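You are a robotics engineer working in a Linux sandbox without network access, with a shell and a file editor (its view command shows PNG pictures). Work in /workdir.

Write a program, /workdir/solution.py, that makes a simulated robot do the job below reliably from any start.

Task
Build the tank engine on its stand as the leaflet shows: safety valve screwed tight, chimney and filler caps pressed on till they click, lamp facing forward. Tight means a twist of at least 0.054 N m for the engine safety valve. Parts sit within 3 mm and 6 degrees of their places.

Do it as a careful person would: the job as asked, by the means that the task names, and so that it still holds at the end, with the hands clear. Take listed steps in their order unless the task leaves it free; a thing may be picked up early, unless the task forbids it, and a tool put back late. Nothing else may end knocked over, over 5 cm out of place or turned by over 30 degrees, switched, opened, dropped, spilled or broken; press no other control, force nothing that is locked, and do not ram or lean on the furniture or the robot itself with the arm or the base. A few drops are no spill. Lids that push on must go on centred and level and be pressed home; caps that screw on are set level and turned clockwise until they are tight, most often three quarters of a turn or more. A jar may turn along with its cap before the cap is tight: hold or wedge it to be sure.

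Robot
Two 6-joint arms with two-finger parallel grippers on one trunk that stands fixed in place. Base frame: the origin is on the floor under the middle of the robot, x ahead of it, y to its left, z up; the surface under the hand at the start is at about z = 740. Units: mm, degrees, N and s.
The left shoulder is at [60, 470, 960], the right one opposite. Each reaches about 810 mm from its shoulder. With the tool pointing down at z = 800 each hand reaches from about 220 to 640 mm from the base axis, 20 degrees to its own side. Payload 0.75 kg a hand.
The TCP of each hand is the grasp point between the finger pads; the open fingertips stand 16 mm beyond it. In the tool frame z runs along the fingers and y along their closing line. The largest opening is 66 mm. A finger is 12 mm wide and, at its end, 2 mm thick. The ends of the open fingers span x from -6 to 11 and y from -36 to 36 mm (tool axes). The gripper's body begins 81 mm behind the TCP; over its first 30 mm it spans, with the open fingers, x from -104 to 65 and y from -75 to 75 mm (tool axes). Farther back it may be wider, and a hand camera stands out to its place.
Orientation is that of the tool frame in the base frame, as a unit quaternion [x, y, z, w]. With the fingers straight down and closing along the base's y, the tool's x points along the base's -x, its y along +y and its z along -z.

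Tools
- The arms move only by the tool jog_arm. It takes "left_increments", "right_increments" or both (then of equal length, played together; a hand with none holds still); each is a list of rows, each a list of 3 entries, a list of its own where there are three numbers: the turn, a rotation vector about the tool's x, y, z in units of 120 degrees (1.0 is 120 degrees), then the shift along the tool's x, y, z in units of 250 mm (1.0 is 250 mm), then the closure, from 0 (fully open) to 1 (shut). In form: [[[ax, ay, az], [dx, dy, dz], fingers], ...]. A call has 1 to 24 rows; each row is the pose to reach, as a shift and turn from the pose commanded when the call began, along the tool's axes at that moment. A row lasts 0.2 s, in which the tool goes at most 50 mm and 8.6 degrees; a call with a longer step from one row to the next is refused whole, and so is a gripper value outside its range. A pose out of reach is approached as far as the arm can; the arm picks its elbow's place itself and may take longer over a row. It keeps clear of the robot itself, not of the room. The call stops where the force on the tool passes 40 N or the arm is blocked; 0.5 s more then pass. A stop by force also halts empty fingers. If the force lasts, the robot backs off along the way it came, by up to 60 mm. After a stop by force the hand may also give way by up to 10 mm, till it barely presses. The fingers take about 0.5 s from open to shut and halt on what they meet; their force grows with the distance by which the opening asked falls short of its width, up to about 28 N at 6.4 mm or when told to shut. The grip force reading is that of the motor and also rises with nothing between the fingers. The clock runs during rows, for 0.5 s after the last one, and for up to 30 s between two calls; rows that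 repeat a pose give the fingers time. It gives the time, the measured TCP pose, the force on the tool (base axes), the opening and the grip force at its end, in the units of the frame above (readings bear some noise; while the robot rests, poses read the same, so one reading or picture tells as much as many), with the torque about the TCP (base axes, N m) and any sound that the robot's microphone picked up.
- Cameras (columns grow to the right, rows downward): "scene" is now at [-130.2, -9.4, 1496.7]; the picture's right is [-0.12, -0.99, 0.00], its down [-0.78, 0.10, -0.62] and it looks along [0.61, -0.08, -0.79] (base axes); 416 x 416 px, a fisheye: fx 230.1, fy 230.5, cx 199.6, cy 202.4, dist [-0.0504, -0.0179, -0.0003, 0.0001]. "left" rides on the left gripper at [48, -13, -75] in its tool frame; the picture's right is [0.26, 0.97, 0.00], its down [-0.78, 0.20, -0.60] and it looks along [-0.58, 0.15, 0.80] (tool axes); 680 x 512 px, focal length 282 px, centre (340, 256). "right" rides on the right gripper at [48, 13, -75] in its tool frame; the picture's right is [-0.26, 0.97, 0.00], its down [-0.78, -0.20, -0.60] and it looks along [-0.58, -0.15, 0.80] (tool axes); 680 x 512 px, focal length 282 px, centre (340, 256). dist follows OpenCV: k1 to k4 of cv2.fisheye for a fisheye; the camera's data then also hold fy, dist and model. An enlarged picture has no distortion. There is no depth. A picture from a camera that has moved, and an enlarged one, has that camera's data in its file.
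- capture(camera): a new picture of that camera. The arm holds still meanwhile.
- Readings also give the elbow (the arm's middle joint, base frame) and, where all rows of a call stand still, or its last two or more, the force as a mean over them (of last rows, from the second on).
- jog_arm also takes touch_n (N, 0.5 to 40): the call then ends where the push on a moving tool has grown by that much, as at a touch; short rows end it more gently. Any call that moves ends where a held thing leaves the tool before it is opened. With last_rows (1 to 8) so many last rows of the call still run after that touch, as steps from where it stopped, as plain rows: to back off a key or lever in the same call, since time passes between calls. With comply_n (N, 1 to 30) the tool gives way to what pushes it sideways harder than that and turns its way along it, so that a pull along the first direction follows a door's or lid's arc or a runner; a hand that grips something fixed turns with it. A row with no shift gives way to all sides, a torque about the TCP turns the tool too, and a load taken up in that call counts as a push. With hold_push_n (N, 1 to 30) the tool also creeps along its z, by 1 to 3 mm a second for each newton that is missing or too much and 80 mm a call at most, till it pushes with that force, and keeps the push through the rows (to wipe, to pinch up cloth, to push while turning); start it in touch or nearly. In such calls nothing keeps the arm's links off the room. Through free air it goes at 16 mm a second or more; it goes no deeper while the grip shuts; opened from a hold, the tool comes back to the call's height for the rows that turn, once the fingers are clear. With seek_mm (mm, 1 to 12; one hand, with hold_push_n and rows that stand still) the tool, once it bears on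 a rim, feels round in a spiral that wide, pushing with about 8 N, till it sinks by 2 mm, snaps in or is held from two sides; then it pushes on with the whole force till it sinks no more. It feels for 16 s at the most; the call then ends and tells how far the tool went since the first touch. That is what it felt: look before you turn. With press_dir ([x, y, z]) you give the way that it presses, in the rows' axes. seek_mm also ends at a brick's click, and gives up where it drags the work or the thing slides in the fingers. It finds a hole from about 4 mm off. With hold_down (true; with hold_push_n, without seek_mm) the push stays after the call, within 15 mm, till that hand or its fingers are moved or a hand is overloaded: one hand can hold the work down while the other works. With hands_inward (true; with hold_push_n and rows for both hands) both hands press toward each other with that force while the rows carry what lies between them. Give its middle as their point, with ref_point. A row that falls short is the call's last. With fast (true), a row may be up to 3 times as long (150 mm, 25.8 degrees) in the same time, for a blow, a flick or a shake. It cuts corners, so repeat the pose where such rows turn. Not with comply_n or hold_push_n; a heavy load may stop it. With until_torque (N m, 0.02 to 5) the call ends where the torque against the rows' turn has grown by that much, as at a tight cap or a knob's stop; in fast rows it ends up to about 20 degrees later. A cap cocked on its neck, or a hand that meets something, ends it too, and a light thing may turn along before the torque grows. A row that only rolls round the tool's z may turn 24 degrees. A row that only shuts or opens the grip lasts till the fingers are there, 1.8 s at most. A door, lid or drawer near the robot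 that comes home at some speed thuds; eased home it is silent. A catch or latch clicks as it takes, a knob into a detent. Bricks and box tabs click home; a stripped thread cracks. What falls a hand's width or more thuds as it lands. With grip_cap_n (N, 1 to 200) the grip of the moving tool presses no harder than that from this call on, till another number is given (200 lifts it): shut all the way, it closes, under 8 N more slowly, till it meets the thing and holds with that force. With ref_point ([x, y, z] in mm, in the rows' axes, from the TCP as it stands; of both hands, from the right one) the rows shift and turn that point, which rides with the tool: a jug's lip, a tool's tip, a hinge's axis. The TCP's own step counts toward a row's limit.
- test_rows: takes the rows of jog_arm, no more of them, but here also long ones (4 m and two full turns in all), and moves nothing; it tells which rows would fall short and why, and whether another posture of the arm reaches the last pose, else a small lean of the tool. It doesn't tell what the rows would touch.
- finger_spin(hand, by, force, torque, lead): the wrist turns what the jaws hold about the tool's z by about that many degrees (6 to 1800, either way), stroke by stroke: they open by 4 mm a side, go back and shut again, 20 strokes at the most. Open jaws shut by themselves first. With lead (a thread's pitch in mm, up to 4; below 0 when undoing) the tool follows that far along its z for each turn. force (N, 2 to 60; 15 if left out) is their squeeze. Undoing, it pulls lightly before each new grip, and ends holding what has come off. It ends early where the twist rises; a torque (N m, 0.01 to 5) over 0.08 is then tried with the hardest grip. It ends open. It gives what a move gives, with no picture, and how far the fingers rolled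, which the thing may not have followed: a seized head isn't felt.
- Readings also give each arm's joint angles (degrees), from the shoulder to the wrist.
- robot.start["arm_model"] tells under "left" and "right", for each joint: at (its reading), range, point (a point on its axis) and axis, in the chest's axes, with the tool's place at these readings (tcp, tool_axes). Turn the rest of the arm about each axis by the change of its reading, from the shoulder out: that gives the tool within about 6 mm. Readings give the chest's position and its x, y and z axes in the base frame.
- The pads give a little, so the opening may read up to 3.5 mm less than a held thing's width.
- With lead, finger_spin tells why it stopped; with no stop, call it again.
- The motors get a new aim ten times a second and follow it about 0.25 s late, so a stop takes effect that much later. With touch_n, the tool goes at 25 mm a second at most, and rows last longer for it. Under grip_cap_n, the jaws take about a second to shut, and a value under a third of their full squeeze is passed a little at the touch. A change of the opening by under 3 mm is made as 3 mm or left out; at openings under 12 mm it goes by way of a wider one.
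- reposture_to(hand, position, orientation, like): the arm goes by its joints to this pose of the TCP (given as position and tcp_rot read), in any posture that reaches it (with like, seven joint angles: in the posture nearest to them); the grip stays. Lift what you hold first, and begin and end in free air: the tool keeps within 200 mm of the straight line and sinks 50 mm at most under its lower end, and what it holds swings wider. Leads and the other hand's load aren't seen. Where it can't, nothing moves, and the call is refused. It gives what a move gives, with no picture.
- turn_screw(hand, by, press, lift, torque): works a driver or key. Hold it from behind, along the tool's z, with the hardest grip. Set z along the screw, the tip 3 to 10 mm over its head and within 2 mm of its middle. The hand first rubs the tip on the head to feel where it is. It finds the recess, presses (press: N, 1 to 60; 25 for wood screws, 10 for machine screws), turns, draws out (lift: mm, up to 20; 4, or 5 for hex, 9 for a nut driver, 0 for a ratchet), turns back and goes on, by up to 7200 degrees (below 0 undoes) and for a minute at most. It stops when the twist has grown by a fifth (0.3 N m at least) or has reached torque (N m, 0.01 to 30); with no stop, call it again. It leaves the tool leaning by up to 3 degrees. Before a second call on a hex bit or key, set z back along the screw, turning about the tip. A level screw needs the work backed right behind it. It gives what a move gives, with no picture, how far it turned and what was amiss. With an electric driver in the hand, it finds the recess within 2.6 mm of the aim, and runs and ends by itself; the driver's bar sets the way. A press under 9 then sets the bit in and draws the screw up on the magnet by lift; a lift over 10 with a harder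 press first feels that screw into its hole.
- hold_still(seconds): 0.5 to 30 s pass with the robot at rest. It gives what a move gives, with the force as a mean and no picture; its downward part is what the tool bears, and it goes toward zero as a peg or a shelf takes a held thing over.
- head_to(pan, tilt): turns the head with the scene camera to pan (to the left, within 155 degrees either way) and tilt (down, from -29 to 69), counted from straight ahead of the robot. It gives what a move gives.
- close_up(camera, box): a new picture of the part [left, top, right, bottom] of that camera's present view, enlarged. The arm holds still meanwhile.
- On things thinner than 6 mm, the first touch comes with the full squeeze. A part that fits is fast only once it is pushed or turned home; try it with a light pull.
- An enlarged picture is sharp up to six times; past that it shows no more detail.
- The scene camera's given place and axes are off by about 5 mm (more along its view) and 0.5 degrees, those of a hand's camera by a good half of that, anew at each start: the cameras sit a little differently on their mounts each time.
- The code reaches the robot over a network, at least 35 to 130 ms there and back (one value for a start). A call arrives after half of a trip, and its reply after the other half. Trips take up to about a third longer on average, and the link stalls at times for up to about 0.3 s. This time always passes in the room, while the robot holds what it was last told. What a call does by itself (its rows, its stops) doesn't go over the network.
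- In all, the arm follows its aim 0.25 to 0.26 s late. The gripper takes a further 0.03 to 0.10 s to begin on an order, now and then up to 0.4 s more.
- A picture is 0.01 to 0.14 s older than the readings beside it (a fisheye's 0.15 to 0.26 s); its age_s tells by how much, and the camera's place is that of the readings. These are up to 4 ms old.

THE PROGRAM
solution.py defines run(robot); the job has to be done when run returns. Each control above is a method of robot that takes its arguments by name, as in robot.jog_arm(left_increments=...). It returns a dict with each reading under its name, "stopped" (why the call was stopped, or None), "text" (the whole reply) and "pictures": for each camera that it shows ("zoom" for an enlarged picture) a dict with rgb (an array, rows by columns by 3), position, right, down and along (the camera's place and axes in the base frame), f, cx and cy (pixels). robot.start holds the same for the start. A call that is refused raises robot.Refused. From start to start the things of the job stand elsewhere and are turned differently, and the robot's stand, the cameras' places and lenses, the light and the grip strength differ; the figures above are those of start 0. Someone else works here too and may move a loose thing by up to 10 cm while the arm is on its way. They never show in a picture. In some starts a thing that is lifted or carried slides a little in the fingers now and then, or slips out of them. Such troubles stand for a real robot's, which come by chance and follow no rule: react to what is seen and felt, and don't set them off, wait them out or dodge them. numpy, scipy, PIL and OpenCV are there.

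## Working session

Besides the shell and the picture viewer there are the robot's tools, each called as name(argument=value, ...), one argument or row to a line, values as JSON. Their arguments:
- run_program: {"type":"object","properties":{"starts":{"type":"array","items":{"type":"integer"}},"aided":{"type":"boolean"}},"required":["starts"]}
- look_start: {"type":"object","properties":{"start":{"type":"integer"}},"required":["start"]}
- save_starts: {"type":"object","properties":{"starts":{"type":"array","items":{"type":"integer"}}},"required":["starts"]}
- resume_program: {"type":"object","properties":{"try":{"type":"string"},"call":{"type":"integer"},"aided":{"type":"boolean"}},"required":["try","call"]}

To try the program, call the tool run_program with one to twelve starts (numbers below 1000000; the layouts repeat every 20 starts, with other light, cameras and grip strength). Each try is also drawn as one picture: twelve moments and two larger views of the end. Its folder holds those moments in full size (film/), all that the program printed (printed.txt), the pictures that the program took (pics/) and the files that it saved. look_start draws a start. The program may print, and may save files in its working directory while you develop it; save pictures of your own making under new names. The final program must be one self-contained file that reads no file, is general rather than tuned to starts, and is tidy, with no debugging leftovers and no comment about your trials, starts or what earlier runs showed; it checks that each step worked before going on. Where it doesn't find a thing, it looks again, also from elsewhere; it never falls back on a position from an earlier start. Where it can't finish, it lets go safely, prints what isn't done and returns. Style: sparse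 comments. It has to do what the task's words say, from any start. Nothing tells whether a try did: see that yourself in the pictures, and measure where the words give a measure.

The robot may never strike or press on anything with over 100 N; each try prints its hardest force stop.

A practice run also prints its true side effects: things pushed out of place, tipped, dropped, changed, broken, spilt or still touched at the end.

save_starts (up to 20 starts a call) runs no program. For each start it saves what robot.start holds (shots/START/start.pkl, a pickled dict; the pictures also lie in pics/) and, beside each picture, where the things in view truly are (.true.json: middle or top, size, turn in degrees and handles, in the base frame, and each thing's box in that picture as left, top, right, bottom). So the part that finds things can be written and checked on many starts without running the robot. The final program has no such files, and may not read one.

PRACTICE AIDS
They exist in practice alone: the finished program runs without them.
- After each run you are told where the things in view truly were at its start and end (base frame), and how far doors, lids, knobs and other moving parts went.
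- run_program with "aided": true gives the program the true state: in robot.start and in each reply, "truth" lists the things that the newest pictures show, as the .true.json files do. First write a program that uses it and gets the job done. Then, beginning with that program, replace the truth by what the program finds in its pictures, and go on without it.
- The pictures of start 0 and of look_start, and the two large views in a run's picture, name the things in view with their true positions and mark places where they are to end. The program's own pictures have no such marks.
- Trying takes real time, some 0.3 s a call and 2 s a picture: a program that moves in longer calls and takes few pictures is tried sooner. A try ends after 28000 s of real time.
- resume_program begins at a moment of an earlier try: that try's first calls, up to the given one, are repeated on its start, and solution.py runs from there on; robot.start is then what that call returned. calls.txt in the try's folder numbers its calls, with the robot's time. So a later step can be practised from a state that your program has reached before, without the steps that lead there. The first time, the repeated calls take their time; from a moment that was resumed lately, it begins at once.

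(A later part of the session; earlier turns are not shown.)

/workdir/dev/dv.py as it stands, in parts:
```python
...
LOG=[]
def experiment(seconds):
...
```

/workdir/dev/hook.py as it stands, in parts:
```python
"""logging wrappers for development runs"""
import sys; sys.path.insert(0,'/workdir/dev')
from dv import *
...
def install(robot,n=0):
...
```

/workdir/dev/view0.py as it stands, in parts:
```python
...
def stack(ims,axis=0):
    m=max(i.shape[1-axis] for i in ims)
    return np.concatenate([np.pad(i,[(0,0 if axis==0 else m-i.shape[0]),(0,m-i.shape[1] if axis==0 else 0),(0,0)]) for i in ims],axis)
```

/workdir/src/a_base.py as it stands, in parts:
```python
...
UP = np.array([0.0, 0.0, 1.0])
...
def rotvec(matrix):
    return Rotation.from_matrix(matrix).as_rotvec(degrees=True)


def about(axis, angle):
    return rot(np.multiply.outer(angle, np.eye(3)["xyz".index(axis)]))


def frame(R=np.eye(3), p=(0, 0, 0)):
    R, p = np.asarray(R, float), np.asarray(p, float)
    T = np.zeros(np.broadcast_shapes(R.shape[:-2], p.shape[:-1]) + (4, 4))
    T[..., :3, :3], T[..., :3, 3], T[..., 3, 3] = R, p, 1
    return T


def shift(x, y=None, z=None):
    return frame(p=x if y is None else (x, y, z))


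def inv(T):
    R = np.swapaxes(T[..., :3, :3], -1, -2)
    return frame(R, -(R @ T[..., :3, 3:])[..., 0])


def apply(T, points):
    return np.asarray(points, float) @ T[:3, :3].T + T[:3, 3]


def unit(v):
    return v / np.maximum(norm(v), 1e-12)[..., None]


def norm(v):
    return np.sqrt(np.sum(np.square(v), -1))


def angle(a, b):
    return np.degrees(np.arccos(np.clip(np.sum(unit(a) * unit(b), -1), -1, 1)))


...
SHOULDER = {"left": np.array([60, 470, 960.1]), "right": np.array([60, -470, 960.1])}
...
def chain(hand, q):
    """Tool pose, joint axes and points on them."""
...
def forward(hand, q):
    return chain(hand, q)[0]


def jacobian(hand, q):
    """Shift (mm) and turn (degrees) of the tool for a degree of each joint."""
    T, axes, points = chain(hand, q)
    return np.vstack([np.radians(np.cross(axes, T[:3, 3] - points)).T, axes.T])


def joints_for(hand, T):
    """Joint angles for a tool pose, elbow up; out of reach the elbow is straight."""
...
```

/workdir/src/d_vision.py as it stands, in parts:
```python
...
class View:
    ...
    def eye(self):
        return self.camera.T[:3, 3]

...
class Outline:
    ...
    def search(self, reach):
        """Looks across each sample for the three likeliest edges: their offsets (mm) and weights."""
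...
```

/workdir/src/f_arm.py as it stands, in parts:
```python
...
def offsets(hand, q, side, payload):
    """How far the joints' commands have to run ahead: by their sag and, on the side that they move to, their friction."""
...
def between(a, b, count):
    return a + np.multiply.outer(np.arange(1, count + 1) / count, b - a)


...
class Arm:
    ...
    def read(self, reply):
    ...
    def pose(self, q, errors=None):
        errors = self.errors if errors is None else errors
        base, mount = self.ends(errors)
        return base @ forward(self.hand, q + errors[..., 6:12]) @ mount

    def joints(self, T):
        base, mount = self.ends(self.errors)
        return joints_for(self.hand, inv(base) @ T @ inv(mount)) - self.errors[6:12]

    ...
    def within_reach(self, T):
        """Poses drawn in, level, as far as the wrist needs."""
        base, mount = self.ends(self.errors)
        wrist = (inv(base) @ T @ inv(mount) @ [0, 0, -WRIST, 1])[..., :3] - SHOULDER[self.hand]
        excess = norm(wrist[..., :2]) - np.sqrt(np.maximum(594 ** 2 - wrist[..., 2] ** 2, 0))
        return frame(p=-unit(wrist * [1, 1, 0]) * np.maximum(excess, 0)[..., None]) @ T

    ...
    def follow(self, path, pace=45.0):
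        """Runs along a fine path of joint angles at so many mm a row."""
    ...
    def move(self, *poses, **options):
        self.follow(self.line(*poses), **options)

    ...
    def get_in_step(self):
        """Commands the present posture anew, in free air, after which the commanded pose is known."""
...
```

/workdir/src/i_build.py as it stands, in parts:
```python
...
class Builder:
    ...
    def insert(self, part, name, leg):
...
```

```bash
cd /workdir; cp -r src src_024; python3 - <<'E'
import re
s=open('src/a_base.py').read()
s=s.replace('''def jacobian(hand, q):
    """Shift (mm) and turn (degrees) of the tool for a degree of each joint."""
    T, axes, points = chain(hand, q)
    return np.vstack([np.radians(np.cross(axes, T[:3, 3] - points)).T, axes.T])''','''def jacobian(hand, q, point=(0, 0, 0)):
    """Shift (mm) of a point of the tool, and its turn (degrees), for a degree of each joint."""
    T, axes, points = chain(hand, q)
    return np.vstack([np.radians(np.cross(axes, apply(T, point) - points)).T, axes.T])''')
open('src/a_base.py','w').write(s)
E
cat > dev/deadband.py <<'E'
from dv import *
from f_arm import *
REG=np.stack(np.meshgrid(*[(-1,0,1)]*6),-1).reshape(-1,6)
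h='left'; PADP=np.array([2.8,0,12.5])
def band(q): return offsets(h,q,np.array([[-1],[1]]),0)
def lead(q,command,step):
    aim=joints_for(h,command); low,high=q+band(q)-aim
    G=np.linalg.inv(jacobian(h,aim))[:,:3]; J=jacobian(h,q,PADP)
    A=(J[:3]*np.abs(REG)[:,None])@G; b=step+(np.where(REG>0,high,low)*np.abs(REG))@J[:3].T
    At=np.swapaxes(A,1,2); t=np.linalg.solve(At@A+1e-4*np.eye(3),At@b[...,None])[...,0]
    dc=t@G.T; dq=dc-np.clip(dc,low,high)
    return t[np.argmin(norm(dq@J[:3].T-step)+.01*norm(t))]
def play(q,cmd):
    hi,lo=joints_for(h,cmd)-band(q); return np.clip(q,lo,hi)
for name,q0 in (('mid',[-40,20,85,0,75,0]),('far',[-40,45,55,10,65,0]),('far tilt',[-40,58,48,10,30,0]),('stretch',[-35,63,27,-31,80,-108]),('stretch low',[-35,68,32,-10,30,0])):
    q0=np.array(q0,float); T=forward(h,q0); out=unit((T[:3,3]-SHOULDER[h])*[1,1,0])
    print(name,T[:3,3].round(),'tilt %.0f'%angle(T[:3,2],-UP))
    for nm,pre,way in (('down,up',-UP,UP),('down,back',-UP,-T[:3,2]),('down,out',-UP,out*.2),('down,in',-UP,-out*.2),('up,down',UP,-UP),('out,down',out,-UP)):
        side=np.sign(joints_for(h,shift(pre)@T)-q0); q=q0.copy(); cmd=forward(h,q+offsets(h,q,side,0)); p0=apply(T,PADP); worst=0; big=0
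        for k in range(1,9):
            t=lead(q,cmd,p0+way*2.5*k-apply(forward(h,q),PADP)); big=max(big,norm(t))
            for s in np.linspace(.05,1,20):
                q=play(q,shift(t*s)@cmd); d=apply(forward(h,q),PADP)-p0; a=np.clip(d@unit(way),0,norm(way)*2.5*k); worst=max(worst,norm(d-a*unit(way)))
            cmd=shift(t)@cmd
        print('   %-10s transient %.1f end %.1f turn %.1f biggest row %.0f'%(nm,worst,norm(d-way*20),norm(rotvec(forward(h,q)[:3,:3]@T[:3,:3].T)),big))
E
cd dev; python3 deadband.py
```

```text
mid [403. 182. 944.] tilt 0
   down,up    transient 1.1 end 0.0 turn 1.4 biggest row 7
   down,back  transient 1.1 end 0.0 turn 1.4 biggest row 7
   down,out   transient 1.7 end 0.0 turn 0.4 biggest row 5
   down,in    transient 0.4 end 0.0 turn 1.2 biggest row 5
   up,down    transient 1.2 end 0.0 turn 1.8 biggest row 7
   out,down   transient 1.4 end 0.0 turn 0.1 biggest row 5
far [541. 107. 888.] tilt 18
   down,up    transient 1.6 end 0.0 turn 1.0 biggest row 7
   down,back  transient 1.2 end 0.1 turn 2.3 biggest row 7
   down,out   transient 2.4 end 0.0 turn 0.4 biggest row 5
   down,in    transient 1.6 end 0.0 turn 1.4 biggest row 5
   up,down    transient 1.7 end 0.1 turn 1.5 biggest row 8
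   out,down   transient 1.4 end 0.1 turn 0.3 biggest row 4
far tilt [618.  25. 844.] tilt 45
   down,up    transient 1.4 end 0.1 turn 2.3 biggest row 8
   down,back  transient 2.5 end 0.1 turn 2.6 biggest row 17
   down,out   transient 2.9 end 0.0 turn 0.5 biggest row 7
   down,in    transient 1.6 end 0.0 turn 2.1 biggest row 6
   up,down    transient 1.7 end 0.0 turn 2.6 biggest row 9
   out,down   transient 1.5 end 0.0 turn 0.5 biggest row 4
stretch [517.  26. 875.] tilt 32
   down,up    transient 2.5 end 0.0 turn 0.4 biggest row 7
   down,back  transient 2.3 end 0.1 turn 1.1 biggest row 7
   down,out   transient 3.3 end 0.0 turn 0.4 biggest row 5
   down,in    transient 2.5 end 0.0 turn 1.4 biggest row 5
   up,down    transient 0.7 end 0.3 turn 0.4 biggest row 3
   out,down   transient 0.7 end 0.1 turn 0.3 biggest row 3
stretch low [664.  26. 838.] tilt 51
   down,up    transient 1.7 end 0.2 turn 1.4 biggest row 8
   down,back  transient 2.5 end 0.1 turn 2.7 biggest row 17
   down,out   transient 3.3 end 0.0 turn 0.4 biggest row 6
   down,in    transient 1.6 end 0.1 turn 2.1 biggest row 5
   up,down    transient 1.5 end 0.0 turn 2.3 biggest row 10
   out,down   transient 1.1 end 0.0 turn 0.4 biggest row 4
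```

```bash
cd /workdir; cat > solution.py <<'E'
import sys; sys.path.insert(0,'/workdir/dev')
from hook import *
REG=np.stack(np.meshgrid(*[(-1,0,1)]*6),-1).reshape(-1,6)
def band(a,q): return a.trim+offsets(a.hand,q,np.array([[-1],[1]]),0)
def lead(a,q,command,step):
    h=a.hand; aim=joints_for(h,command); low,high=q+band(a,q)-aim
    G=np.linalg.inv(jacobian(h,aim))[:,:3]; J=jacobian(h,q,PAD)
    A=(J[:3]*np.abs(REG)[:,None])@G; b=step+(np.where(REG>0,high,low)*np.abs(REG))@J[:3].T
    At=np.swapaxes(A,1,2); t=np.linalg.solve(At@A+1e-4*np.eye(3),At@b[...,None])[...,0]
    dc=t@G.T; dq=dc-np.clip(dc,low,high)
    return t[np.argmin(norm(dq@J[:3].T-step)+.02*norm(t))]
def learn(a,q0,engaged):
    moved=a.q-q0; side=np.where(engaged!=0,engaged,np.sign(moved)*(np.abs(moved)>.06))
    lo,hi=joints_for(a.hand,a.command)-a.q-band(a,a.q)
    a.trim=a.trim+np.where(side>0,hi,np.where(side<0,lo,np.clip(0,hi,lo))); a.side=np.where(side!=0,side,a.side); a.intent=a.q
def creep3(a,T):
    q,command,C=a.q,a.command,[]; s,g=apply(a.tool.T,PAD),apply(T,PAD); eng=np.zeros(6); q0=q
    for target in [*between(s,g,int(norm(g-s)/3)+1),g]:
        command=shift(lead(a,q,command,target-apply(a.pose(q),PAD)))@command
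        hi,lo=joints_for(a.hand,command)-band(a,q); m=np.clip(q,lo,hi)-q; q=q+m; eng=np.where(np.abs(m)>.01,np.sign(m),eng); C.append(command)
    a.jog(np.array(C)); learn(a,q0,eng)
def creep6(a,T,kick=0):
    q0=a.q; J=jacobian(a.hand,q0,PAD); W=np.array([1,1,1,.5,.5,.5])**2
    q=q0
    for _ in range(3):
        P=a.pose(q); e=np.r_[apply(T,PAD)-apply(P,PAD),rotvec(T[:3,:3]@P[:3,:3].T)]; J=jacobian(a.hand,q,PAD)
        q=q+np.linalg.solve(J.T*W@J+.05*np.eye(6),J.T*W@e-.05*(q-q0))
    eng=np.sign(q-q0)*(np.abs(q-q0)>.02); now=joints_for(a.hand,a.command)
    n=int(norm(apply(T,PAD)-apply(a.tool.T,PAD))/3)+1
    path=np.vstack([q0,between(q0,q,n),q]); C=np.array([np.where(eng>0,p+band(a,p)[1],np.where(eng<0,p+band(a,p)[0],now)) for p in path])
    a.jog(forward(a.hand,C)); learn(a,q0,eng)
@experiment(900)
def run(robot):
    B=G['B']=Builder(install(robot)); S=B.scene; n=int(os.getcwd().split('start')[-1])
    for arm in S.arms: arm.get_in_step()
    a=S.arms[1]; S.arms[0].move(shift(-40,380,0)@S.arms[0].tool.T)
    if n==0:
        a.follow(between(a.q,np.array([20,20,85,0,75,0.]),30)); T=a.command
        for ax in 'zx':
          for mode in (0,1,2):
            out=[]
            for k in list(range(9))+list(range(7,-1,-1)):
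                X=T@frame(about(ax,.25*k))
                if mode==0: rows=[X]
                if mode==1: rows=[shift(0,0,1.0)@X,X]
                if mode==2: T=shift(0,0,.6)@T; rows=[shift(0,0,.6)@X]
                a.jog(np.array(rows)); out.append(int(100*rotvec(T[:3,:3].T@forward('right',a.q)[:3,:3])['xyz'.index(ax)]))
            print(ax,mode,out)
        return
    Q=[[20,22,85,0,70,0],[40,45,55,-10,65,0],[35,63,27,31,80,108],[40,55,42,-10,40,0],[35,64,28,10,45,0]]
    for q in (Q[:3] if n<3 else Q[2:]):
        T=forward('right',np.array(q,float)); a.follow(between(a.intent,a.joints(a.within_reach(shift(-15,-15,50)@T)),40)); a.move(shift(0,0,20)@T)
        lo,hi=joints_for(a.hand,a.command)-a.q-band(a,a.q); a.trim=a.trim+np.where(a.side>0,hi,lo)
        print(T[:3,3].round(),(apply(a.tool.T,PAD)-apply(shift(0,0,20)@T,PAD)).round(1))
        for d in ([0,0,10],[0,0,10],[.7,0,10],[.7,.7,10],[.7,.7,10],[0,0,7],[0,0,3],[0,0,0],[0,0,15],[0,0,15]):
            X=shift(d)@T; (creep3 if n%2 else creep6)(a,X)
            print(' ',*(apply(a.tool.T,PAD)-apply(X,PAD)).round(1),'|','%.1f'%norm(rotvec(a.tool.T[:3,:3]@X[:3,:3].T)),end=';')
        print()
E
```

```text
(no output)
```

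run_program(
  starts=[0,1,2,3,4],
  aided=true,
)

```text
start 0: the program ran to its end; ended at 100 s after 106 calls; force stops 0; side effects: none; picture: runs/025_start0/film.png
truly, at the start (base frame, mm): wheelset middle [385.0, 136.0, 771.0], turned -90.0 degrees; wheelset middle [321.0, -2.0, 765.0], turned -65.0 degrees; engine chassis middle [400.0, -178.0, 770.0], turned -94.0 degrees; side tank middle [449.0, 44.0, 767.0], turned 57.0 degrees; side tank middle [485.0, 161.0, 767.0], turned 134.0 degrees; smokebox middle [623.0, -64.0, 784.0], turned 78.0 degrees; engine boiler middle [635.0, 210.0, 779.0], turned 43.0 degrees; gas tank middle [602.0, -607.0, 753.0], turned 178.0 degrees; engine cab middle [585.0, -380.0, 791.0], turned -94.0 degrees; coal bunker middle [429.0, -582.0, 749.0], turned 82.0 degrees; cab roof middle [331.0, -453.0, 761.0], turned 179.0 degrees; steam dome middle [532.0, -557.0, 762.0], turned -95.0 degrees; sand dome middle [368.0, -346.0, 760.0], turned -92.0 degrees; head lamp middle [613.0, -113.0, 761.0], turned 154.0 degrees; footplate toolbox middle [398.0, -414.0, 758.0], turned -180.0 degrees; engine safety valve middle [665.0, 92.0, 748.0], turned -167.0 degrees
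truly, at the end (base frame, mm): wheelset middle [385.0, 136.0, 771.0], turned -90.0 degrees; wheelset middle [321.0, -2.0, 765.0], turned -65.0 degrees; engine chassis middle [400.0, -178.0, 770.0], turned -94.0 degrees; side tank middle [449.0, 44.0, 767.0], turned 57.0 degrees; side tank middle [485.0, 161.0, 767.0], turned 134.0 degrees; smokebox middle [623.0, -64.0, 784.0], turned 78.0 degrees; engine boiler middle [635.0, 210.0, 779.0], turned 43.0 degrees; gas tank middle [602.0, -607.0, 753.0], turned 178.0 degrees; engine cab middle [585.0, -380.0, 791.0], turned -94.0 degrees; coal bunker middle [429.0, -582.0, 749.0], turned 82.0 degrees; cab roof middle [331.0, -453.0, 761.0], turned 179.0 degrees; steam dome middle [532.0, -557.0, 762.0], turned -95.0 degrees; head lamp middle [613.0, -113.0, 761.0], turned 154.0 degrees; footplate toolbox middle [398.0, -414.0, 758.0], turned -180.0 degrees; engine safety valve middle [665.0, 92.0, 748.0], turned -167.0 degrees; engine chimney middle [654.0, -212.0, 755.0], turned -6.0 degrees
z 0 [55, 48, 52, 45, 86, 93, 116, 115, 176, 183, 145, 145, 104, 97, 93, 75, 38]
z 1 [25, 13, 40, 41, 41, 81, 82, 150, 184, 195, 151, 151, 148, 109, 80, 49, 3]
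z 2 [3, 3, 38, 42, 73, 102, 127, 128, 175, 175, 175, 161, 125, 81, 81, 58, 42]
x 0 [2, 21, 21, 77, 87, 109, 127, 138, 155, 168, 166, 159, 129, 107, 80, 50, 22]
x 1 [20, 19, 38, 38, 98, 98, 156, 156, 156, 159, 159, 130, 130, 107, 79, 49, 20]
x 2 [18, 20, 37, 39, 98, 99, 120, 155, 157, 157, 156, 147, 150, 102, 99, 32, 31]

start 1: the program ran to its end; ended at 47 s after 32 calls; force stops 0; side effects: none; picture: runs/025_start1/film.png
truly, at the start (base frame, mm): wheelset middle [514.0, 319.0, 765.0], turned 177.0 degrees; wheelset middle [327.0, 317.0, 765.0], turned -139.0 degrees; engine chassis middle [400.0, -78.0, 770.0], turned -94.0 degrees; side tank middle [460.0, 195.0, 767.0], turned -90.0 degrees; side tank middle [387.0, 158.0, 767.0], turned -102.0 degrees; smokebox middle [678.0, 195.0, 775.0], turned 42.0 degrees; engine boiler middle [590.0, 220.0, 782.0], turned -94.0 degrees; gas tank middle [563.0, -382.0, 773.0], turned -79.0 degrees; engine cab middle [774.0, -395.0, 782.0], turned -29.0 degrees; coal bunker middle [373.0, -277.0, 767.0], turned 178.0 degrees; cab roof middle [388.0, -466.0, 760.0], turned 56.0 degrees; steam dome middle [513.0, -330.0, 762.0], turned 101.0 degrees; sand dome middle [477.0, -417.0, 760.0], turned 172.0 degrees; footplate toolbox middle [376.0, -362.0, 758.0], turned -162.0 degrees; engine safety valve middle [654.0, 124.0, 748.0], turned 3.0 degrees; engine chimney middle [626.0, -334.0, 759.0], turned 116.0 degrees
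truly, at the end (base frame, mm): wheelset middle [514.0, 319.0, 765.0], turned 177.0 degrees; wheelset middle [327.0, 317.0, 765.0], turned -139.0 degrees; engine chassis middle [400.0, -78.0, 770.0], turned -94.0 degrees; side tank middle [460.0, 195.0, 767.0], turned -90.0 degrees; side tank middle [387.0, 158.0, 767.0], turned -102.0 degrees; smokebox middle [678.0, 195.0, 775.0], turned 42.0 degrees; engine boiler middle [590.0, 220.0, 782.0], turned -94.0 degrees; engine cab middle [774.0, -395.0, 782.0], turned -29.0 degrees; coal bunker middle [373.0, -277.0, 767.0], turned 178.0 degrees; cab roof middle [388.0, -466.0, 760.0], turned 56.0 degrees; head lamp middle [588.0, -247.0, 761.0], turned 178.0 degrees; engine safety valve middle [654.0, 124.0, 748.0], turned 3.0 degrees; filler cap middle [609.0, -142.0, 755.0], turned -22.0 degrees; erecting stand middle [530.0, -80.0, 766.0], turned -90.0 degrees; tank engine board middle [485.0, -80.0, 750.0], turned -90.0 degrees; leaflet middle [832.0, -101.0, 873.0], turned -96.0 degrees
[ 497. -311.  929.] [-1.4  0.6  0.4]
  1.5 0.4 -0.1 | 0.2;  -0.1 -0.0 -1.1 | 0.4;  -0.2 0.1 -0.6 | 0.3;  -0.2 -0.6 -0.6 | 0.3;  -0.5 -0.1 -0.7 | 0.3;  -0.3 0.6 -1.5 | 0.2;  -0.5 -0.7 -0.5 | 0.2;  0.2 0.1 0.8 | 0.1;  0.6 -0.2 1.0 | 1.1;  -0.2 -0.3 -0.7 | 1.1;
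[ 541. -107.  888.] [ 0.1 -1.   0.4]
  0.4 1.1 3.3 | 0.6;  -1.0 -0.3 -2.0 | 0.2;  0.8 0.7 4.5 | 0.5;  0.2 -0.1 -0.8 | 0.5;  0.5 0.1 3.3 | 0.4;  -0.2 -0.1 -1.8 | 0.3;  -0.0 -0.0 2.0 | 0.3;  0.3 0.2 5.1 | 0.4;  -1.4 -1.1 -1.0 | 0.6;  -1.0 -0.7 -2.7 | 0.4;
[517. -26. 875.] [ 0.6 -0.6  0.9]
  -0.1 0.1 -1.0 | 0.5;  1.7 0.5 8.5 | 0.4;  -2.6 -2.2 -17.3 | 2.2;%2 else creep6)(a,X)
                  ~~~~~~~~~~~~~~~~~~~~~~~~~~~^^^^^
  File "solution.py", line 19, in creep3
    command=shift(lead(a,q,command,target-apply(a.pose(q),PAD)))@command
                  ~~~~^^^^^^^^^^^^^^^^^^^^^^^^^^^^^^^^^^^^^^^^^
  File "solution.py", line 9, in lead
    At=np.swapaxes(A,1,2); t=np.linalg.solve(At@A+1e-4*np.eye(3),At@b[...,None])[...,0]
                             ~~~~~~~~~~~~~~~^^^^^^^^^^^^^^^^^^^^^^^^^^^^^^^^^^^^
    r = gufunc(a, b, signature=signature)
    raise LinAlgError("Singular matrix")
numpy.linalg.LinAlgError: Singular matrix

start 2: the program ran to its end; ended at 71 s after 39 calls; force stops 0; side effects: none; picture: runs/025_start2/film.png
truly, at the start (base frame, mm): wheelset middle [397.0, 268.0, 770.0], turned 169.0 degrees; wheelset middle [325.0, 411.0, 765.0], turned -165.0 degrees; engine chassis middle [400.0, 22.0, 770.0], turned -94.0 degrees; side tank middle [516.0, 233.0, 767.0], turned -134.0 degrees; side tank middle [451.0, 408.0, 765.0], turned 21.0 degrees; smokebox middle [608.0, 254.0, 784.0], turned 56.0 degrees; engine boiler middle [623.0, 389.0, 779.0], turned 22.0 degrees; gas tank middle [685.0, -333.0, 753.0], turned -92.0 degrees; engine cab middle [574.0, -173.0, 791.0], turned -79.0 degrees; coal bunker middle [386.0, -376.0, 764.0], turned 147.0 degrees; cab roof middle [347.0, -259.0, 761.0], turned 97.0 degrees;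 steam dome middle [463.0, -375.0, 757.0], turned -23.0 degrees; sand dome middle [528.0, -358.0, 760.0], turned 160.0 degrees; head lamp middle [650.0, -141.0, 752.0], turned 139.0 degrees; footplate toolbox middle [495.0, -306.0, 758.0], turned -167.0 degrees; engine safety valve middle [653.0, 316.0, 748.0], turned 177.0 degrees
truly, at the end (base frame, mm): wheelset middle [397.0, 268.0, 770.0], turned 169.0 degrees; wheelset middle [325.0, 411.0, 765.0], turned -165.0 degrees; engine chassis middle [400.0, 22.0, 770.0], turned -94.0 degrees; side tank middle [516.0, 233.0, 767.0], turned -134.0 degrees; side tank middle [451.0, 408.0, 765.0], turned 21.0 degrees; smokebox middle [608.0, 254.0, 784.0], turned 56.0 degrees; engine boiler middle [623.0, 389.0, 779.0], turned 22.0 degrees; engine cab middle [574.0, -173.0, 791.0], turned -79.0 degrees; coal bunker middle [386.0, -376.0, 764.0], turned 147.0 degrees; cab roof middle [347.0, -259.0, 761.0], turned 97.0 degrees; head lamp middle [650.0, -141.0, 752.0], turned 139.0 degrees; footplate toolbox middle [495.0, -306.0, 758.0], turned -167.0 degrees; engine safety valve middle [653.0, 316.0, 748.0], turned 177.0 degrees; engine chimney middle [670.0, -274.0, 750.0], turned -77.0 degrees; filler cap middle [630.0, 166.0, 755.0], turned -164.0 degrees; filler cap middle [567.0, -255.0, 755.0], turned -76.0 degrees
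[ 497. -311.  929.] [ 1.5 -1.5  0.7]
  -1.2 2.4 -1.2 | 0.7;  0.0 -0.1 -1.9 | 0.5;  0.6 1.2 2.0 | 0.2;  0.4 0.4 0.8 | 0.1;  -0.5 0.1 -0.5 | 0.2;  -1.1 -1.6 -2.1 | 0.4;  -1.6 -0.7 0.5 | 0.6;  1.8 0.7 0.9 | 0.2;  0.4 -0.6 0.3 | 0.2;  1.3 -0.1 0.4 | 0.5;
[ 541. -107.  888.] [-1.2  0.4 -0.4]
  1.1 -1.2 1.2 | 0.2;  -1.0 0.8 -1.5 | 0.2;  1.0 1.1 3.2 | 0.4;  -1.1 -1.1 -4.0 | 0.3;  -0.2 2.6 5.6 | 0.3;  1.0 -3.0 -6.3 | 0.9;  -2.2 1.1 -1.7 | 0.6;  -0.5 -0.5 -0.5 | 0.5;  1.4 -0.2 3.8 | 0.7;  -1.6 -2.0 -3.1 | 0.4;
[517. -26. 875.] [0.3 0.8 1.6]
  -0.3 -2.0 -9.4 | 1.3;  2.2 3.5 14.7 | 1.2;  -2.8 -3.9 -12.9 | 1.9;  2.7 3.2 10.3 | 1.7;  -2.5 -3.8 -8.4 | 1.2;  6.4 5.9 35.3 | 3.2;  -9.7 -6.3 -39.3 | 5.0;  5.3 2.2 13.7 | 1.4;  -3.6 -1.7 -4.2 | 1.1;  3.1 1.6 11.2 | 1.4;

start 3: the program ran to its end; ended at 21 s after 11 calls; force stops 0; side effects: none; picture: runs/025_start3/film.png
truly, at the start (base frame, mm): wheelset middle [403.0, 310.0, 770.0], turned -47.0 degrees; wheelset middle [431.0, 20.0, 770.0], turned -8.0 degrees; engine chassis middle [335.0, 33.0, 765.0], turned 90.0 degrees; side tank middle [389.0, 253.0, 767.0], turned -179.0 degrees; side tank middle [495.0, 339.0, 767.0], turned 99.0 degrees; smokebox middle [695.0, 267.0, 775.0], turned 122.0 degrees; engine boiler middle [590.0, 270.0, 782.0], turned -94.0 degrees; gas tank middle [665.0, -236.0, 764.0], turned 61.0 degrees; engine cab middle [588.0, -259.0, 791.0], turned 157.0 degrees; coal bunker middle [476.0, -215.0, 767.0], turned -10.0 degrees; cab roof middle [354.0, -387.0, 761.0], turned -143.0 degrees; steam dome middle [315.0, -272.0, 753.0], turned -30.0 degrees; sand dome middle [297.0, -174.0, 750.0], turned 68.0 degrees; footplate toolbox middle [417.0, -139.0, 758.0], turned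 -179.0 degrees; engine safety valve middle [569.0, 152.0, 757.0], turned -20.0 degrees; engine chimney middle [696.0, -140.0, 750.0], turned 107.0 degrees
truly, at the end (base frame, mm): wheelset middle [403.0, 310.0, 770.0], turned -47.0 degrees; wheelset middle [431.0, 20.0, 770.0], turned -8.0 degrees; engine chassis middle [335.0, 33.0, 765.0], turned 90.0 degrees; side tank middle [389.0, 253.0, 767.0], turned -179.0 degrees; side tank middle [495.0, 339.0, 767.0], turned 99.0 degrees; smokebox middle [695.0, 267.0, 775.0], turned 122.0 degrees; engine boiler middle [590.0, 270.0, 782.0], turned -94.0 degrees; gas tank middle [665.0, -236.0, 764.0], turned 61.0 degrees; engine cab middle [588.0, -259.0, 791.0], turned 157.0 degrees; coal bunker middle [476.0, -215.0, 767.0], turned -10.0 degrees; cab roof middle [354.0, -387.0, 761.0], turned -143.0 degrees; steam dome middle [315.0, -272.0, 753.0], turned -30.0 degrees; sand dome middle [297.0, -174.0, 750.0], turned 68.0 degrees; head lamp middle [624.0, 51.0, 761.0], turned -95.0 degrees; footplate toolbox middle [417.0, -139.0, 758.0], turned -179.0 degrees; engine safety valve middle [569.0, 152.0, 757.0], turned -20.0 degrees
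[517. -26. 875.] [-0.4 -0.7  0.4]
  0.7 0.1 -0.7 | 0.3;  0.3 0.1 0.9 | 0.3;  0.2 -1.8 -6.8 | 0.6;  -0.1 1.1 9.1 | 0.2;  0.3 -0.2 -0.7 | 0.4;  -1.0 -0.4 -5.6 | 1.4;%2 else creep6)(a,X)
                  ~~~~~~~~~~~~~~~~~~~~~~~~~~~^^^^^
  File "solution.py", line 19, in creep3
    command=shift(lead(a,q,command,target-apply(a.pose(q),PAD)))@command
                  ~~~~^^^^^^^^^^^^^^^^^^^^^^^^^^^^^^^^^^^^^^^^^
  File "solution.py", line 9, in lead
    At=np.swapaxes(A,1,2); t=np.linalg.solve(At@A+1e-4*np.eye(3),At@b[...,None])[...,0]
                             ~~~~~~~~~~~~~~~^^^^^^^^^^^^^^^^^^^^^^^^^^^^^^^^^^^^
    r = gufunc(a, b, signature=signature)
    raise LinAlgError("Singular matrix")
numpy.linalg.LinAlgError: Singular matrix

start 4: the program ran to its end; ended at 73 s after 40 calls; force stops 0; side effects: none; picture: runs/025_start4/film.png
truly, at the start (base frame, mm): wheelset middle [351.0, 159.0, 770.0], turned -145.0 degrees; wheelset middle [484.0, 224.0, 770.0], turned 176.0 degrees; engine chassis middle [313.0, -116.0, 770.0], turned 97.0 degrees; side tank middle [468.0, 81.0, 767.0], turned -171.0 degrees; side tank middle [375.0, 249.0, 767.0], turned -167.0 degrees; smokebox middle [624.0, 25.0, 765.0], turned -83.0 degrees; engine boiler middle [585.0, 233.0, 779.0], turned -15.0 degrees; gas tank middle [509.0, -487.0, 773.0], turned -82.0 degrees; engine cab middle [713.0, -422.0, 782.0], turned 37.0 degrees; coal bunker middle [400.0, -310.0, 767.0], turned 100.0 degrees; cab roof middle [301.0, -395.0, 761.0], turned 146.0 degrees; steam dome middle [444.0, -449.0, 762.0], turned -152.0 degrees; sand dome middle [388.0, -377.0, 760.0], turned 48.0 degrees; footplate toolbox middle [406.0, -189.0, 758.0], turned 109.0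 degrees; engine safety valve middle [609.0, -255.0, 748.0], turned 162.0 degrees; engine chimney middle [618.0, -120.0, 750.0], turned -59.0 degrees
truly, at the end (base frame, mm): wheelset middle [351.0, 159.0, 770.0], turned -145.0 degrees; wheelset middle [484.0, 224.0, 770.0], turned 176.0 degrees; engine chassis middle [313.0, -116.0, 770.0], turned 97.0 degrees; side tank middle [468.0, 81.0, 767.0], turned -171.0 degrees; side tank middle [375.0, 249.0, 767.0], turned -167.0 degrees; smokebox middle [624.0, 25.0, 765.0], turned -83.0 degrees; engine boiler middle [585.0, 233.0, 779.0], turned -15.0 degrees; engine cab middle [713.0, -422.0, 782.0], turned 37.0 degrees; coal bunker middle [400.0, -310.0, 767.0], turned 100.0 degrees; cab roof middle [301.0, -395.0, 761.0], turned 146.0 degrees; footplate toolbox middle [406.0, -189.0, 758.0], turned 109.0 degrees; engine chimney middle [618.0, -120.0, 750.0], turned -59.0 degrees; leaflet middle [741.0, -130.0, 873.0], turned -90.0 degrees; erecting stand middle [480.0, -130.0, 766.0], turned -90.0 degrees; tank engine board middle [435.0, -130.0, 750.0], turned -90.0 degrees
[517. -26. 875.] [-0.2 -1.   0.8]
  -0.6 0.1 -2.7 | 0.6;  2.6 0.9 13.5 | 0.9;  -1.9 -1.1 -15.0 | 1.6;  0.2 1.0 5.7 | 0.2;  -0.2 -2.1 -7.2 | 0.6;  -0.6 1.6 1.9 | 0.3;  0.3 -0.6 -3.0 | 0.6;  1.6 1.3 13.5 | 0.7;  -3.3 -2.3 -14.0 | 1.6;  3.2 2.5 4.9 | 1.1;
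[621. -28. 903.] [ 0.3 -1.1  0.7]
  -1.6 1.3 -5.1 | 0.9;  1.2 -0.9 2.7 | 0.2;  0.4 0.2 1.7 | 0.2;  -0.7 0.0 -3.5 | 0.4;  0.7 1.5 5.1 | 0.6;  1.3 -0.9 -4.2 | 0.4;  -0.1 0.3 1.6 | 0.4;  -0.8 0.0 1.5 | 0.4;  0.8 -0.2 0.4 | 0.3;  -1.3 -1.2 -3.1 | 0.3;
[645. -30. 884.] [0.  0.3 2.3]
  -0.6 -1.3 -11.4 | 1.0;  1.3 1.9 16.3 | 0.7;  -1.7 -1.2 -12.5 | 1.1;  1.6 1.4 8.8 | 0.8;  -3.2 -1.2 -7.9 | 1.5;  3.1 1.0 9.9 | 1.1;  -2.6 -1.6 -10.5 | 1.6;  2.7 1.8 12.8 | 0.9;  -2.1 -1.3 -9.8 | 0.9;  2.0 2.2 11.8 | 1.2;
```

```bash
cd /workdir
python3 - <<'E'
s=open('solution.py').read()
i=s.index('def creep3'); j=s.index('def creep6')
s=s[:i]+'''def rp(a,q):
    a.command=forward(a.hand,q)
    a.read(a.robot.reposture_to(hand=a.hand,position=a.command[:3,3].tolist(),orientation=Rotation.from_matrix(a.command[:3,:3]).as_quat().tolist(),like=np.insert(q*MIRROR[a.hand],2,0).tolist()))
'''+s[j:]
s=s.replace("a.jog(forward(a.hand,C)); learn(a,q0,eng)","rp(a,C[0]); rp(a,C[-1]); learn(a,q0,eng)")
i=s.index('    if n==0'); j=s.index('    Q=[[20')
s=s[:i]+'''    if n==0:
        a.follow(between(a.q,np.array([20,20,85,20,75,0.]),30)); c=joints_for('right',a.command)
        for j in (5,4,3,2,1):
            out=[]; t=G['spy'].t; q0=a.q; st=.25 if j==1 else .15
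            for k in list(range(9))+list(range(7,-1,-1)):
                rp(a,c+st*k*np.eye(6)[j]); out.append(int(100*(a.q-q0)[j]))
            print(j,out,G['spy'].t-t)
        print(a.reply['text'][:300])
        return
'''+s[j:]
s=s.replace("(creep3 if n%2 else creep6)(a,X)","creep6(a,X)").replace("(Q[:3] if n<3 else Q[2:])","Q[1:4]").replace("a.move(shift(0,0,20)@T)\n","a.move(shift(0,0,20)@T); rp(a,joints_for(a.hand,a.command))\n")
open('solution.py','w').write(s)
E
```

```text
(no output)
```

run_program(
  starts=[0,1],
  aided=true,
)

```text
start 0: the program ran to its end; ended at 79 s after 89 calls; force stops 0; side effects: none; picture: runs/026_start0/film.png
truly, at the start (base frame, mm): wheelset middle [385.0, 136.0, 771.0], turned -90.0 degrees; wheelset middle [321.0, -2.0, 765.0], turned -65.0 degrees; engine chassis middle [400.0, -178.0, 770.0], turned -94.0 degrees; side tank middle [449.0, 44.0, 767.0], turned 57.0 degrees; side tank middle [485.0, 161.0, 767.0], turned 134.0 degrees; smokebox middle [623.0, -64.0, 784.0], turned 78.0 degrees; engine boiler middle [635.0, 210.0, 779.0], turned 43.0 degrees; gas tank middle [602.0, -607.0, 753.0], turned 178.0 degrees; engine cab middle [585.0, -380.0, 791.0], turned -94.0 degrees; coal bunker middle [429.0, -582.0, 749.0], turned 82.0 degrees; cab roof middle [331.0, -453.0, 761.0], turned 179.0 degrees; steam dome middle [532.0, -557.0, 762.0], turned -95.0 degrees; sand dome middle [368.0, -346.0, 760.0], turned -92.0 degrees; head lamp middle [613.0, -113.0, 761.0], turned 154.0 degrees; footplate toolbox middle [398.0, -414.0, 758.0], turned -180.0 degrees; engine safety valve middle [665.0, 92.0, 748.0], turned -167.0 degrees
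truly, at the end (base frame, mm): wheelset middle [385.0, 136.0, 771.0], turned -90.0 degrees; wheelset middle [321.0, -2.0, 765.0], turned -65.0 degrees; engine chassis middle [400.0, -178.0, 770.0], turned -94.0 degrees; side tank middle [449.0, 44.0, 767.0], turned 57.0 degrees; side tank middle [485.0, 161.0, 767.0], turned 134.0 degrees; smokebox middle [623.0, -64.0, 784.0], turned 78.0 degrees; engine boiler middle [635.0, 210.0, 779.0], turned 43.0 degrees; gas tank middle [602.0, -607.0, 753.0], turned 178.0 degrees; engine cab middle [585.0, -380.0, 791.0], turned -94.0 degrees; coal bunker middle [429.0, -582.0, 749.0], turned 82.0 degrees; cab roof middle [331.0, -453.0, 761.0], turned 179.0 degrees; sand dome middle [368.0, -346.0, 760.0], turned -92.0 degrees; head lamp middle [613.0, -113.0, 761.0], turned 154.0 degrees; engine safety valve middle [665.0, 92.0, 748.0], turned -167.0 degrees; engine chimney middle [654.0, -212.0, 755.0], turned -6.0 degrees; filler cap middle [686.0, -423.0, 746.0], turned -151.0 degrees
5 [1, 1, 1, -2, 29, 31, 30, 30, 30, 30, 30, 30, 33, 33, 1, 1, 1] 14.3
4 [0, 1, 3, 1, 1, 62, 62, 63, 61, 62, 63, 65, 71, 69, 62, 54, 5] 14.399999999999999
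3 [0, 20, 27, 57, 57, 57, 98, 98, 98, 98, 99, 98, 98, 97, 38, 37, 37] 14.299999999999997
2 [1, 6, 29, 36, 32, 34, 71, 74, 106, 109, 109, 107, 100, 99, 79, 57, 30] 14.299999999999997
1 [-1, -2, -1, 7, 22, 50, 91, 110, 156, 159, 160, 161, 161, 159, 160, 159, 157] 14.300000000000011
time_s: 78.9
left_position: [309.4, 402.6, 985.6]
left_tcp_rot: [0.001, 1.0, 0.006, 0.004]
left_force: [0.6, -0.3, 0.2]
left_ft_torque: [-0.01, 0.0, 0.02]
left_width: 66.0
left_grip_force: 0.1
left_joint angles: [15.7, -17.2, 0.0, 122.4, -0.8, 74.6, 15.8]
left_elbow: [30.0, 478.9, 1263.9]
right_posi

start 1: the program ran to its end; ended at 73 s after 73 calls; force stops 0; side effects: none; picture: runs/026_start1/film.png
truly, at the start (base frame, mm): wheelset middle [514.0, 319.0, 765.0], turned 177.0 degrees; wheelset middle [327.0, 317.0, 765.0], turned -139.0 degrees; engine chassis middle [400.0, -78.0, 770.0], turned -94.0 degrees; side tank middle [460.0, 195.0, 767.0], turned -90.0 degrees; side tank middle [387.0, 158.0, 767.0], turned -102.0 degrees; smokebox middle [678.0, 195.0, 775.0], turned 42.0 degrees; engine boiler middle [590.0, 220.0, 782.0], turned -94.0 degrees; gas tank middle [563.0, -382.0, 773.0], turned -79.0 degrees; engine cab middle [774.0, -395.0, 782.0], turned -29.0 degrees; coal bunker middle [373.0, -277.0, 767.0], turned 178.0 degrees; cab roof middle [388.0, -466.0, 760.0], turned 56.0 degrees; steam dome middle [513.0, -330.0, 762.0], turned 101.0 degrees; sand dome middle [477.0, -417.0, 760.0], turned 172.0 degrees; footplate toolbox middle [376.0, -362.0, 758.0], turned -162.0 degrees; engine safety valve middle [654.0, 124.0, 748.0], turned 3.0 degrees; engine chimney middle [626.0, -334.0, 759.0], turned 116.0 degrees
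truly, at the end (base frame, mm): wheelset middle [514.0, 319.0, 765.0], turned 177.0 degrees; wheelset middle [327.0, 317.0, 765.0], turned -139.0 degrees; engine chassis middle [400.0, -78.0, 770.0], turned -94.0 degrees; side tank middle [460.0, 195.0, 767.0], turned -90.0 degrees; side tank middle [387.0, 158.0, 767.0], turned -102.0 degrees; smokebox middle [678.0, 195.0, 775.0], turned 42.0 degrees; engine boiler middle [590.0, 220.0, 782.0], turned -94.0 degrees; engine cab middle [774.0, -395.0, 782.0], turned -29.0 degrees; coal bunker middle [373.0, -277.0, 767.0], turned 178.0 degrees; cab roof middle [388.0, -466.0, 760.0], turned 56.0 degrees; engine safety valve middle [654.0, 124.0, 748.0], turned 3.0 degrees; erecting stand middle [530.0, -80.0, 766.0], turned -90.0 degrees; tank engine board middle [485.0, -80.0, 750.0], turned -90.0 degrees; leaflet middle [832.0, -101.0, 873.0], turned -96.0 degrees
[ 541. -107.  888.] [-0.1  0.5  0.8]
  -1.1 -1.1 -3.2 | 0.8;  0.5 -0.1 -0.6 | 0.3;  -0.4 -0.4 1.5 | 0.3;  -0.6 -0.0 -2.5 | 0.3;  2.8 3.1 6.0 | 1.1;  -3.2 -2.9 -5.6 | 1.2;  1.6 1.5 3.4 | 0.4;  0.0 0.3 -0.2 | 0.3;  -0.0 -0.7 -1.4 | 0.3;  -0.3 -0.1 1.4 | 0.1;
[517. -26. 875.] [ 0.4 -0.8  1.4]
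  -0.1 -0.5 -5.0 | 0.9;  -0.6 0.7 8.2 | 0.5;  -2.3 -1.7 -13.0 | 1.4;  2.4 1.7 7.1 | 0.9;  -3.4 -2.5 -9.4 | 1.4;  3.2 2.4 11.3 | 1.1;  -3.1 -2.9 -11.9 | 1.9;  2.3 2.6 9.3 | 1.0;  -2.6 -0.9 -4.4 | 1.0;  3.8 0.9 11.7 | 1.5;
[621. -28. 903.] [ 0.7 -1.3  0.7]
  -1.7 0.3 -3.6 | 0.9;  0.4 0.4 0.7 | 0.2;  -0.3 -0.8 -2.0 | 0.4;  1.8 1.6 4.1 | 0.8;  -0.9 -1.1 -0.6 | 0.5;  -1.6 -0.6 -1.7 | 0.9;  1.3 -0.1 0.8 | 0.1;  0.6 -0.5 -3.4 | 0.4;  0.3 1.1 2.9 | 0.6;  -2.9 -1.3 -5.8 | 0.8;
```

```bash
cd /workdir; python3 - <<'E'
import re,numpy as np
for s in (8,11,19):
    q3=0; rows=[]; ins=False
    for l in open(f'runs/024_start{s}/trace.txt'):
        m=re.search(r'follow (.*?) \[.*q3 (\d+)',l)
        if m: q3=int(m[2]); load=m[1]; ins=False
        if 'settle' in l: ins=True; rows.append([load,q3,l.split()[3],l.split()[5]])
        m=re.search(r'creep \[(.*?)\] \[(.*?)\]',l)
        if m and ins:
            e=np.array(m[1].split(','),float); rows[-1].append('%.1f/%.0f'%(np.hypot(*e[:2]),e[2]))
    for r in rows:
        if r[0]!='None': print(s,*r)
E
```

```text
8 wheelset 56 1.39 8 0.6/0 0.2/-0
8 wheelset 48 2.23 8 1.2/1 2.3/4 2.2/1 2.0/1
8 chassis 59 2.86 8 1.0/9 4.9/5 4.0/0 2.9/5 3.6/-2 5.3/1 1.1/-2
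8 toolbox 34 1.43 8 1.3/0 1.8/0
8 tank 44 2.46 8 2.3/2 1.3/-2 1.3/1
8 tank 50 0.36 4 0.6/2 0.2/0 0.7/0
8 lamp 25 0.40 4 1.1/2 1.7/8 1.6/0 1.1/-1
8 smokebox 51 0.59 8 0.6/3 0.4/-1 0.2/0
8 boiler 46 1.54 8 2.3/5 0.8/-4 1.6/2 1.6/-0 1.4/1 1.7/1 1.4/3 1.2/-0 0.8/2 0.6/1 0.9/0
8 sand dome 50 1.62 8 1.7/3 2.2/2 2.1/1 1.0/-1
8 steam dome 57 0.82 8 1.5/5 2.6/3 2.4/3
8 steam dome 59 0.42 2 1.2/3 2.0/1 1.1/0
8 steam dome 44 0.74 8 0.6/1 0.4/1 0.7/1
8 bunker 60 1.75 8 3.7/5 3.9/5 3.8/5
8 bunker 63 1.45 8 1.1/-0 1.8/1 1.8/1 1.8/1
8 gas tank 84 0.95 8 0.3/3 0.9/2 0.5/-2 0.5/1
8 cab 55 2.41 8 0.8/-2 0.4/1 0.6/2 0.6/1 2.0/-1 1.2/1 0.8/2 1.4/-2 1.7/-0
8 roof 43 1.78 8 0.9/-3 0.8/-1
8 cap 27 0.48 8 1.1/3 0.9/0 0.4/-2
8 chimney 48 0.95 8 1.1/-0 0.6/-2
11 wheelset 52 0.29 8 0.8/1 0.4/0
11 wheelset 50 0.44 8 0.6/-0 1.1/0
11 chassis 48 2.54 8 1.3/-1 0.7/2 0.9/-1 0.8/-1 0.4/0
11 toolbox 54 2.97 8 0.6/-0 1.2/2 1.8/-0
11 tank 46 1.64 8 1.2/-1 0.7/0
11 tank 65 0.49 8 1.5/6 3.1/6 4.3/6
11 tank 66 0.48 8 2.0/6 4.0/6 4.6/6
11 tank 67 0.22 2 2.1/7 3.8/7 4.2/7
11 tank 67 0.34 4 2.3/7 3.6/7 3.9/7
11 tank 68 0.87 8 2.7/7 4.7/7 4.3/6
19 wheelset 47 0.68 8 0.2/2 0.0/-2 0.3/0
19 wheelset 53 1.31 8 0.7/-0 0.5/1
19 chassis 67 0.42 8 0.5/3 0.5/-1 0.6/1 0.5/1 0.0/1
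19 toolbox 78 0.45 2 0.8/0 1.1/-0
19 tank 49 2.06 8 0.6/-2 0.6/1
19 tank 63 0.35 6 0.7/2 0.1/-1 0.5/1
19 lamp 82 0.41 4 0.4/2 0.4/-0 0.4/1
19 smokebox 62 0.32 4 0.8/-1 0.8/1
19 boiler 50 1.28 8 1.6/1 1.9/8 1.4/-3 1.4/3 1.1/-3 0.3/2 0.3/0 0.4/0 0.2/1
19 valve 103 0.05 2 0.3/-0 0.4/1
19 sand dome 75 0.23 2 0.5/0 0.5/-1
19 steam dome 34 0.43 6 2.4/7 3.1/7 3.2/7
19 steam dome 34 0.31 2 1.0/7 4.0/7 3.4/8
19 steam dome 34 0.15 6 2.5/7 2.3/7 2.3/7
19 steam dome 33 0.43 4 2.1/7 2.7/7 2.6/7
19 steam dome 43 0.15 6 3.7/7 4.0/8 3.4/8
19 steam dome 44 0.68 8 0.6/7 4.0/7 3.5/7
```

```bash
cd /workdir; cat > solution.py <<'E'
import sys; sys.path.insert(0,'/workdir/dev')
from hook import *
@experiment(900)
def run(robot):
    B=G['B']=Builder(install(robot)); S=B.scene; n=int(os.getcwd().split('start')[-1])
    for arm in S.arms: arm.get_in_step()
    a=S.arms[1]; S.arms[0].move(shift(-40,380,0)@S.arms[0].tool.T)
    q=np.array([40,42,57,-10,65,20.])
    a.follow(between(a.intent,q,40))
    def go(tag,X,rows=1):
        a.jog(np.array([X]*rows)); LOG.append((tag,joints_for('right',X),a.q.copy(),X,forward('right',a.q),G['spy'].t,a.reply['right_force']))
    ramp=list(range(25))+list(range(25,-1,-1))
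    if n==0:
        T=a.command
        for k,d in enumerate(np.eye(3)):
            for i in ramp: go('xyz'[k],shift(d*i*(1,.6,1.5)[k])@T)
    if n==1:
        c=joints_for('right',a.command)
        for j in (5,4,3):
            for i in ramp: go('q%d'%(j+1),forward('right',c+.1*i*np.eye(6)[j]))
    if n==2:
        c=joints_for('right',a.command)
        for j in (0,1,2):
            for i in ramp: go('q%d'%(j+1),forward('right',c+(.06,-.15,.1)[j]*i*np.eye(6)[j]))
E
```

```text
(no output)
```

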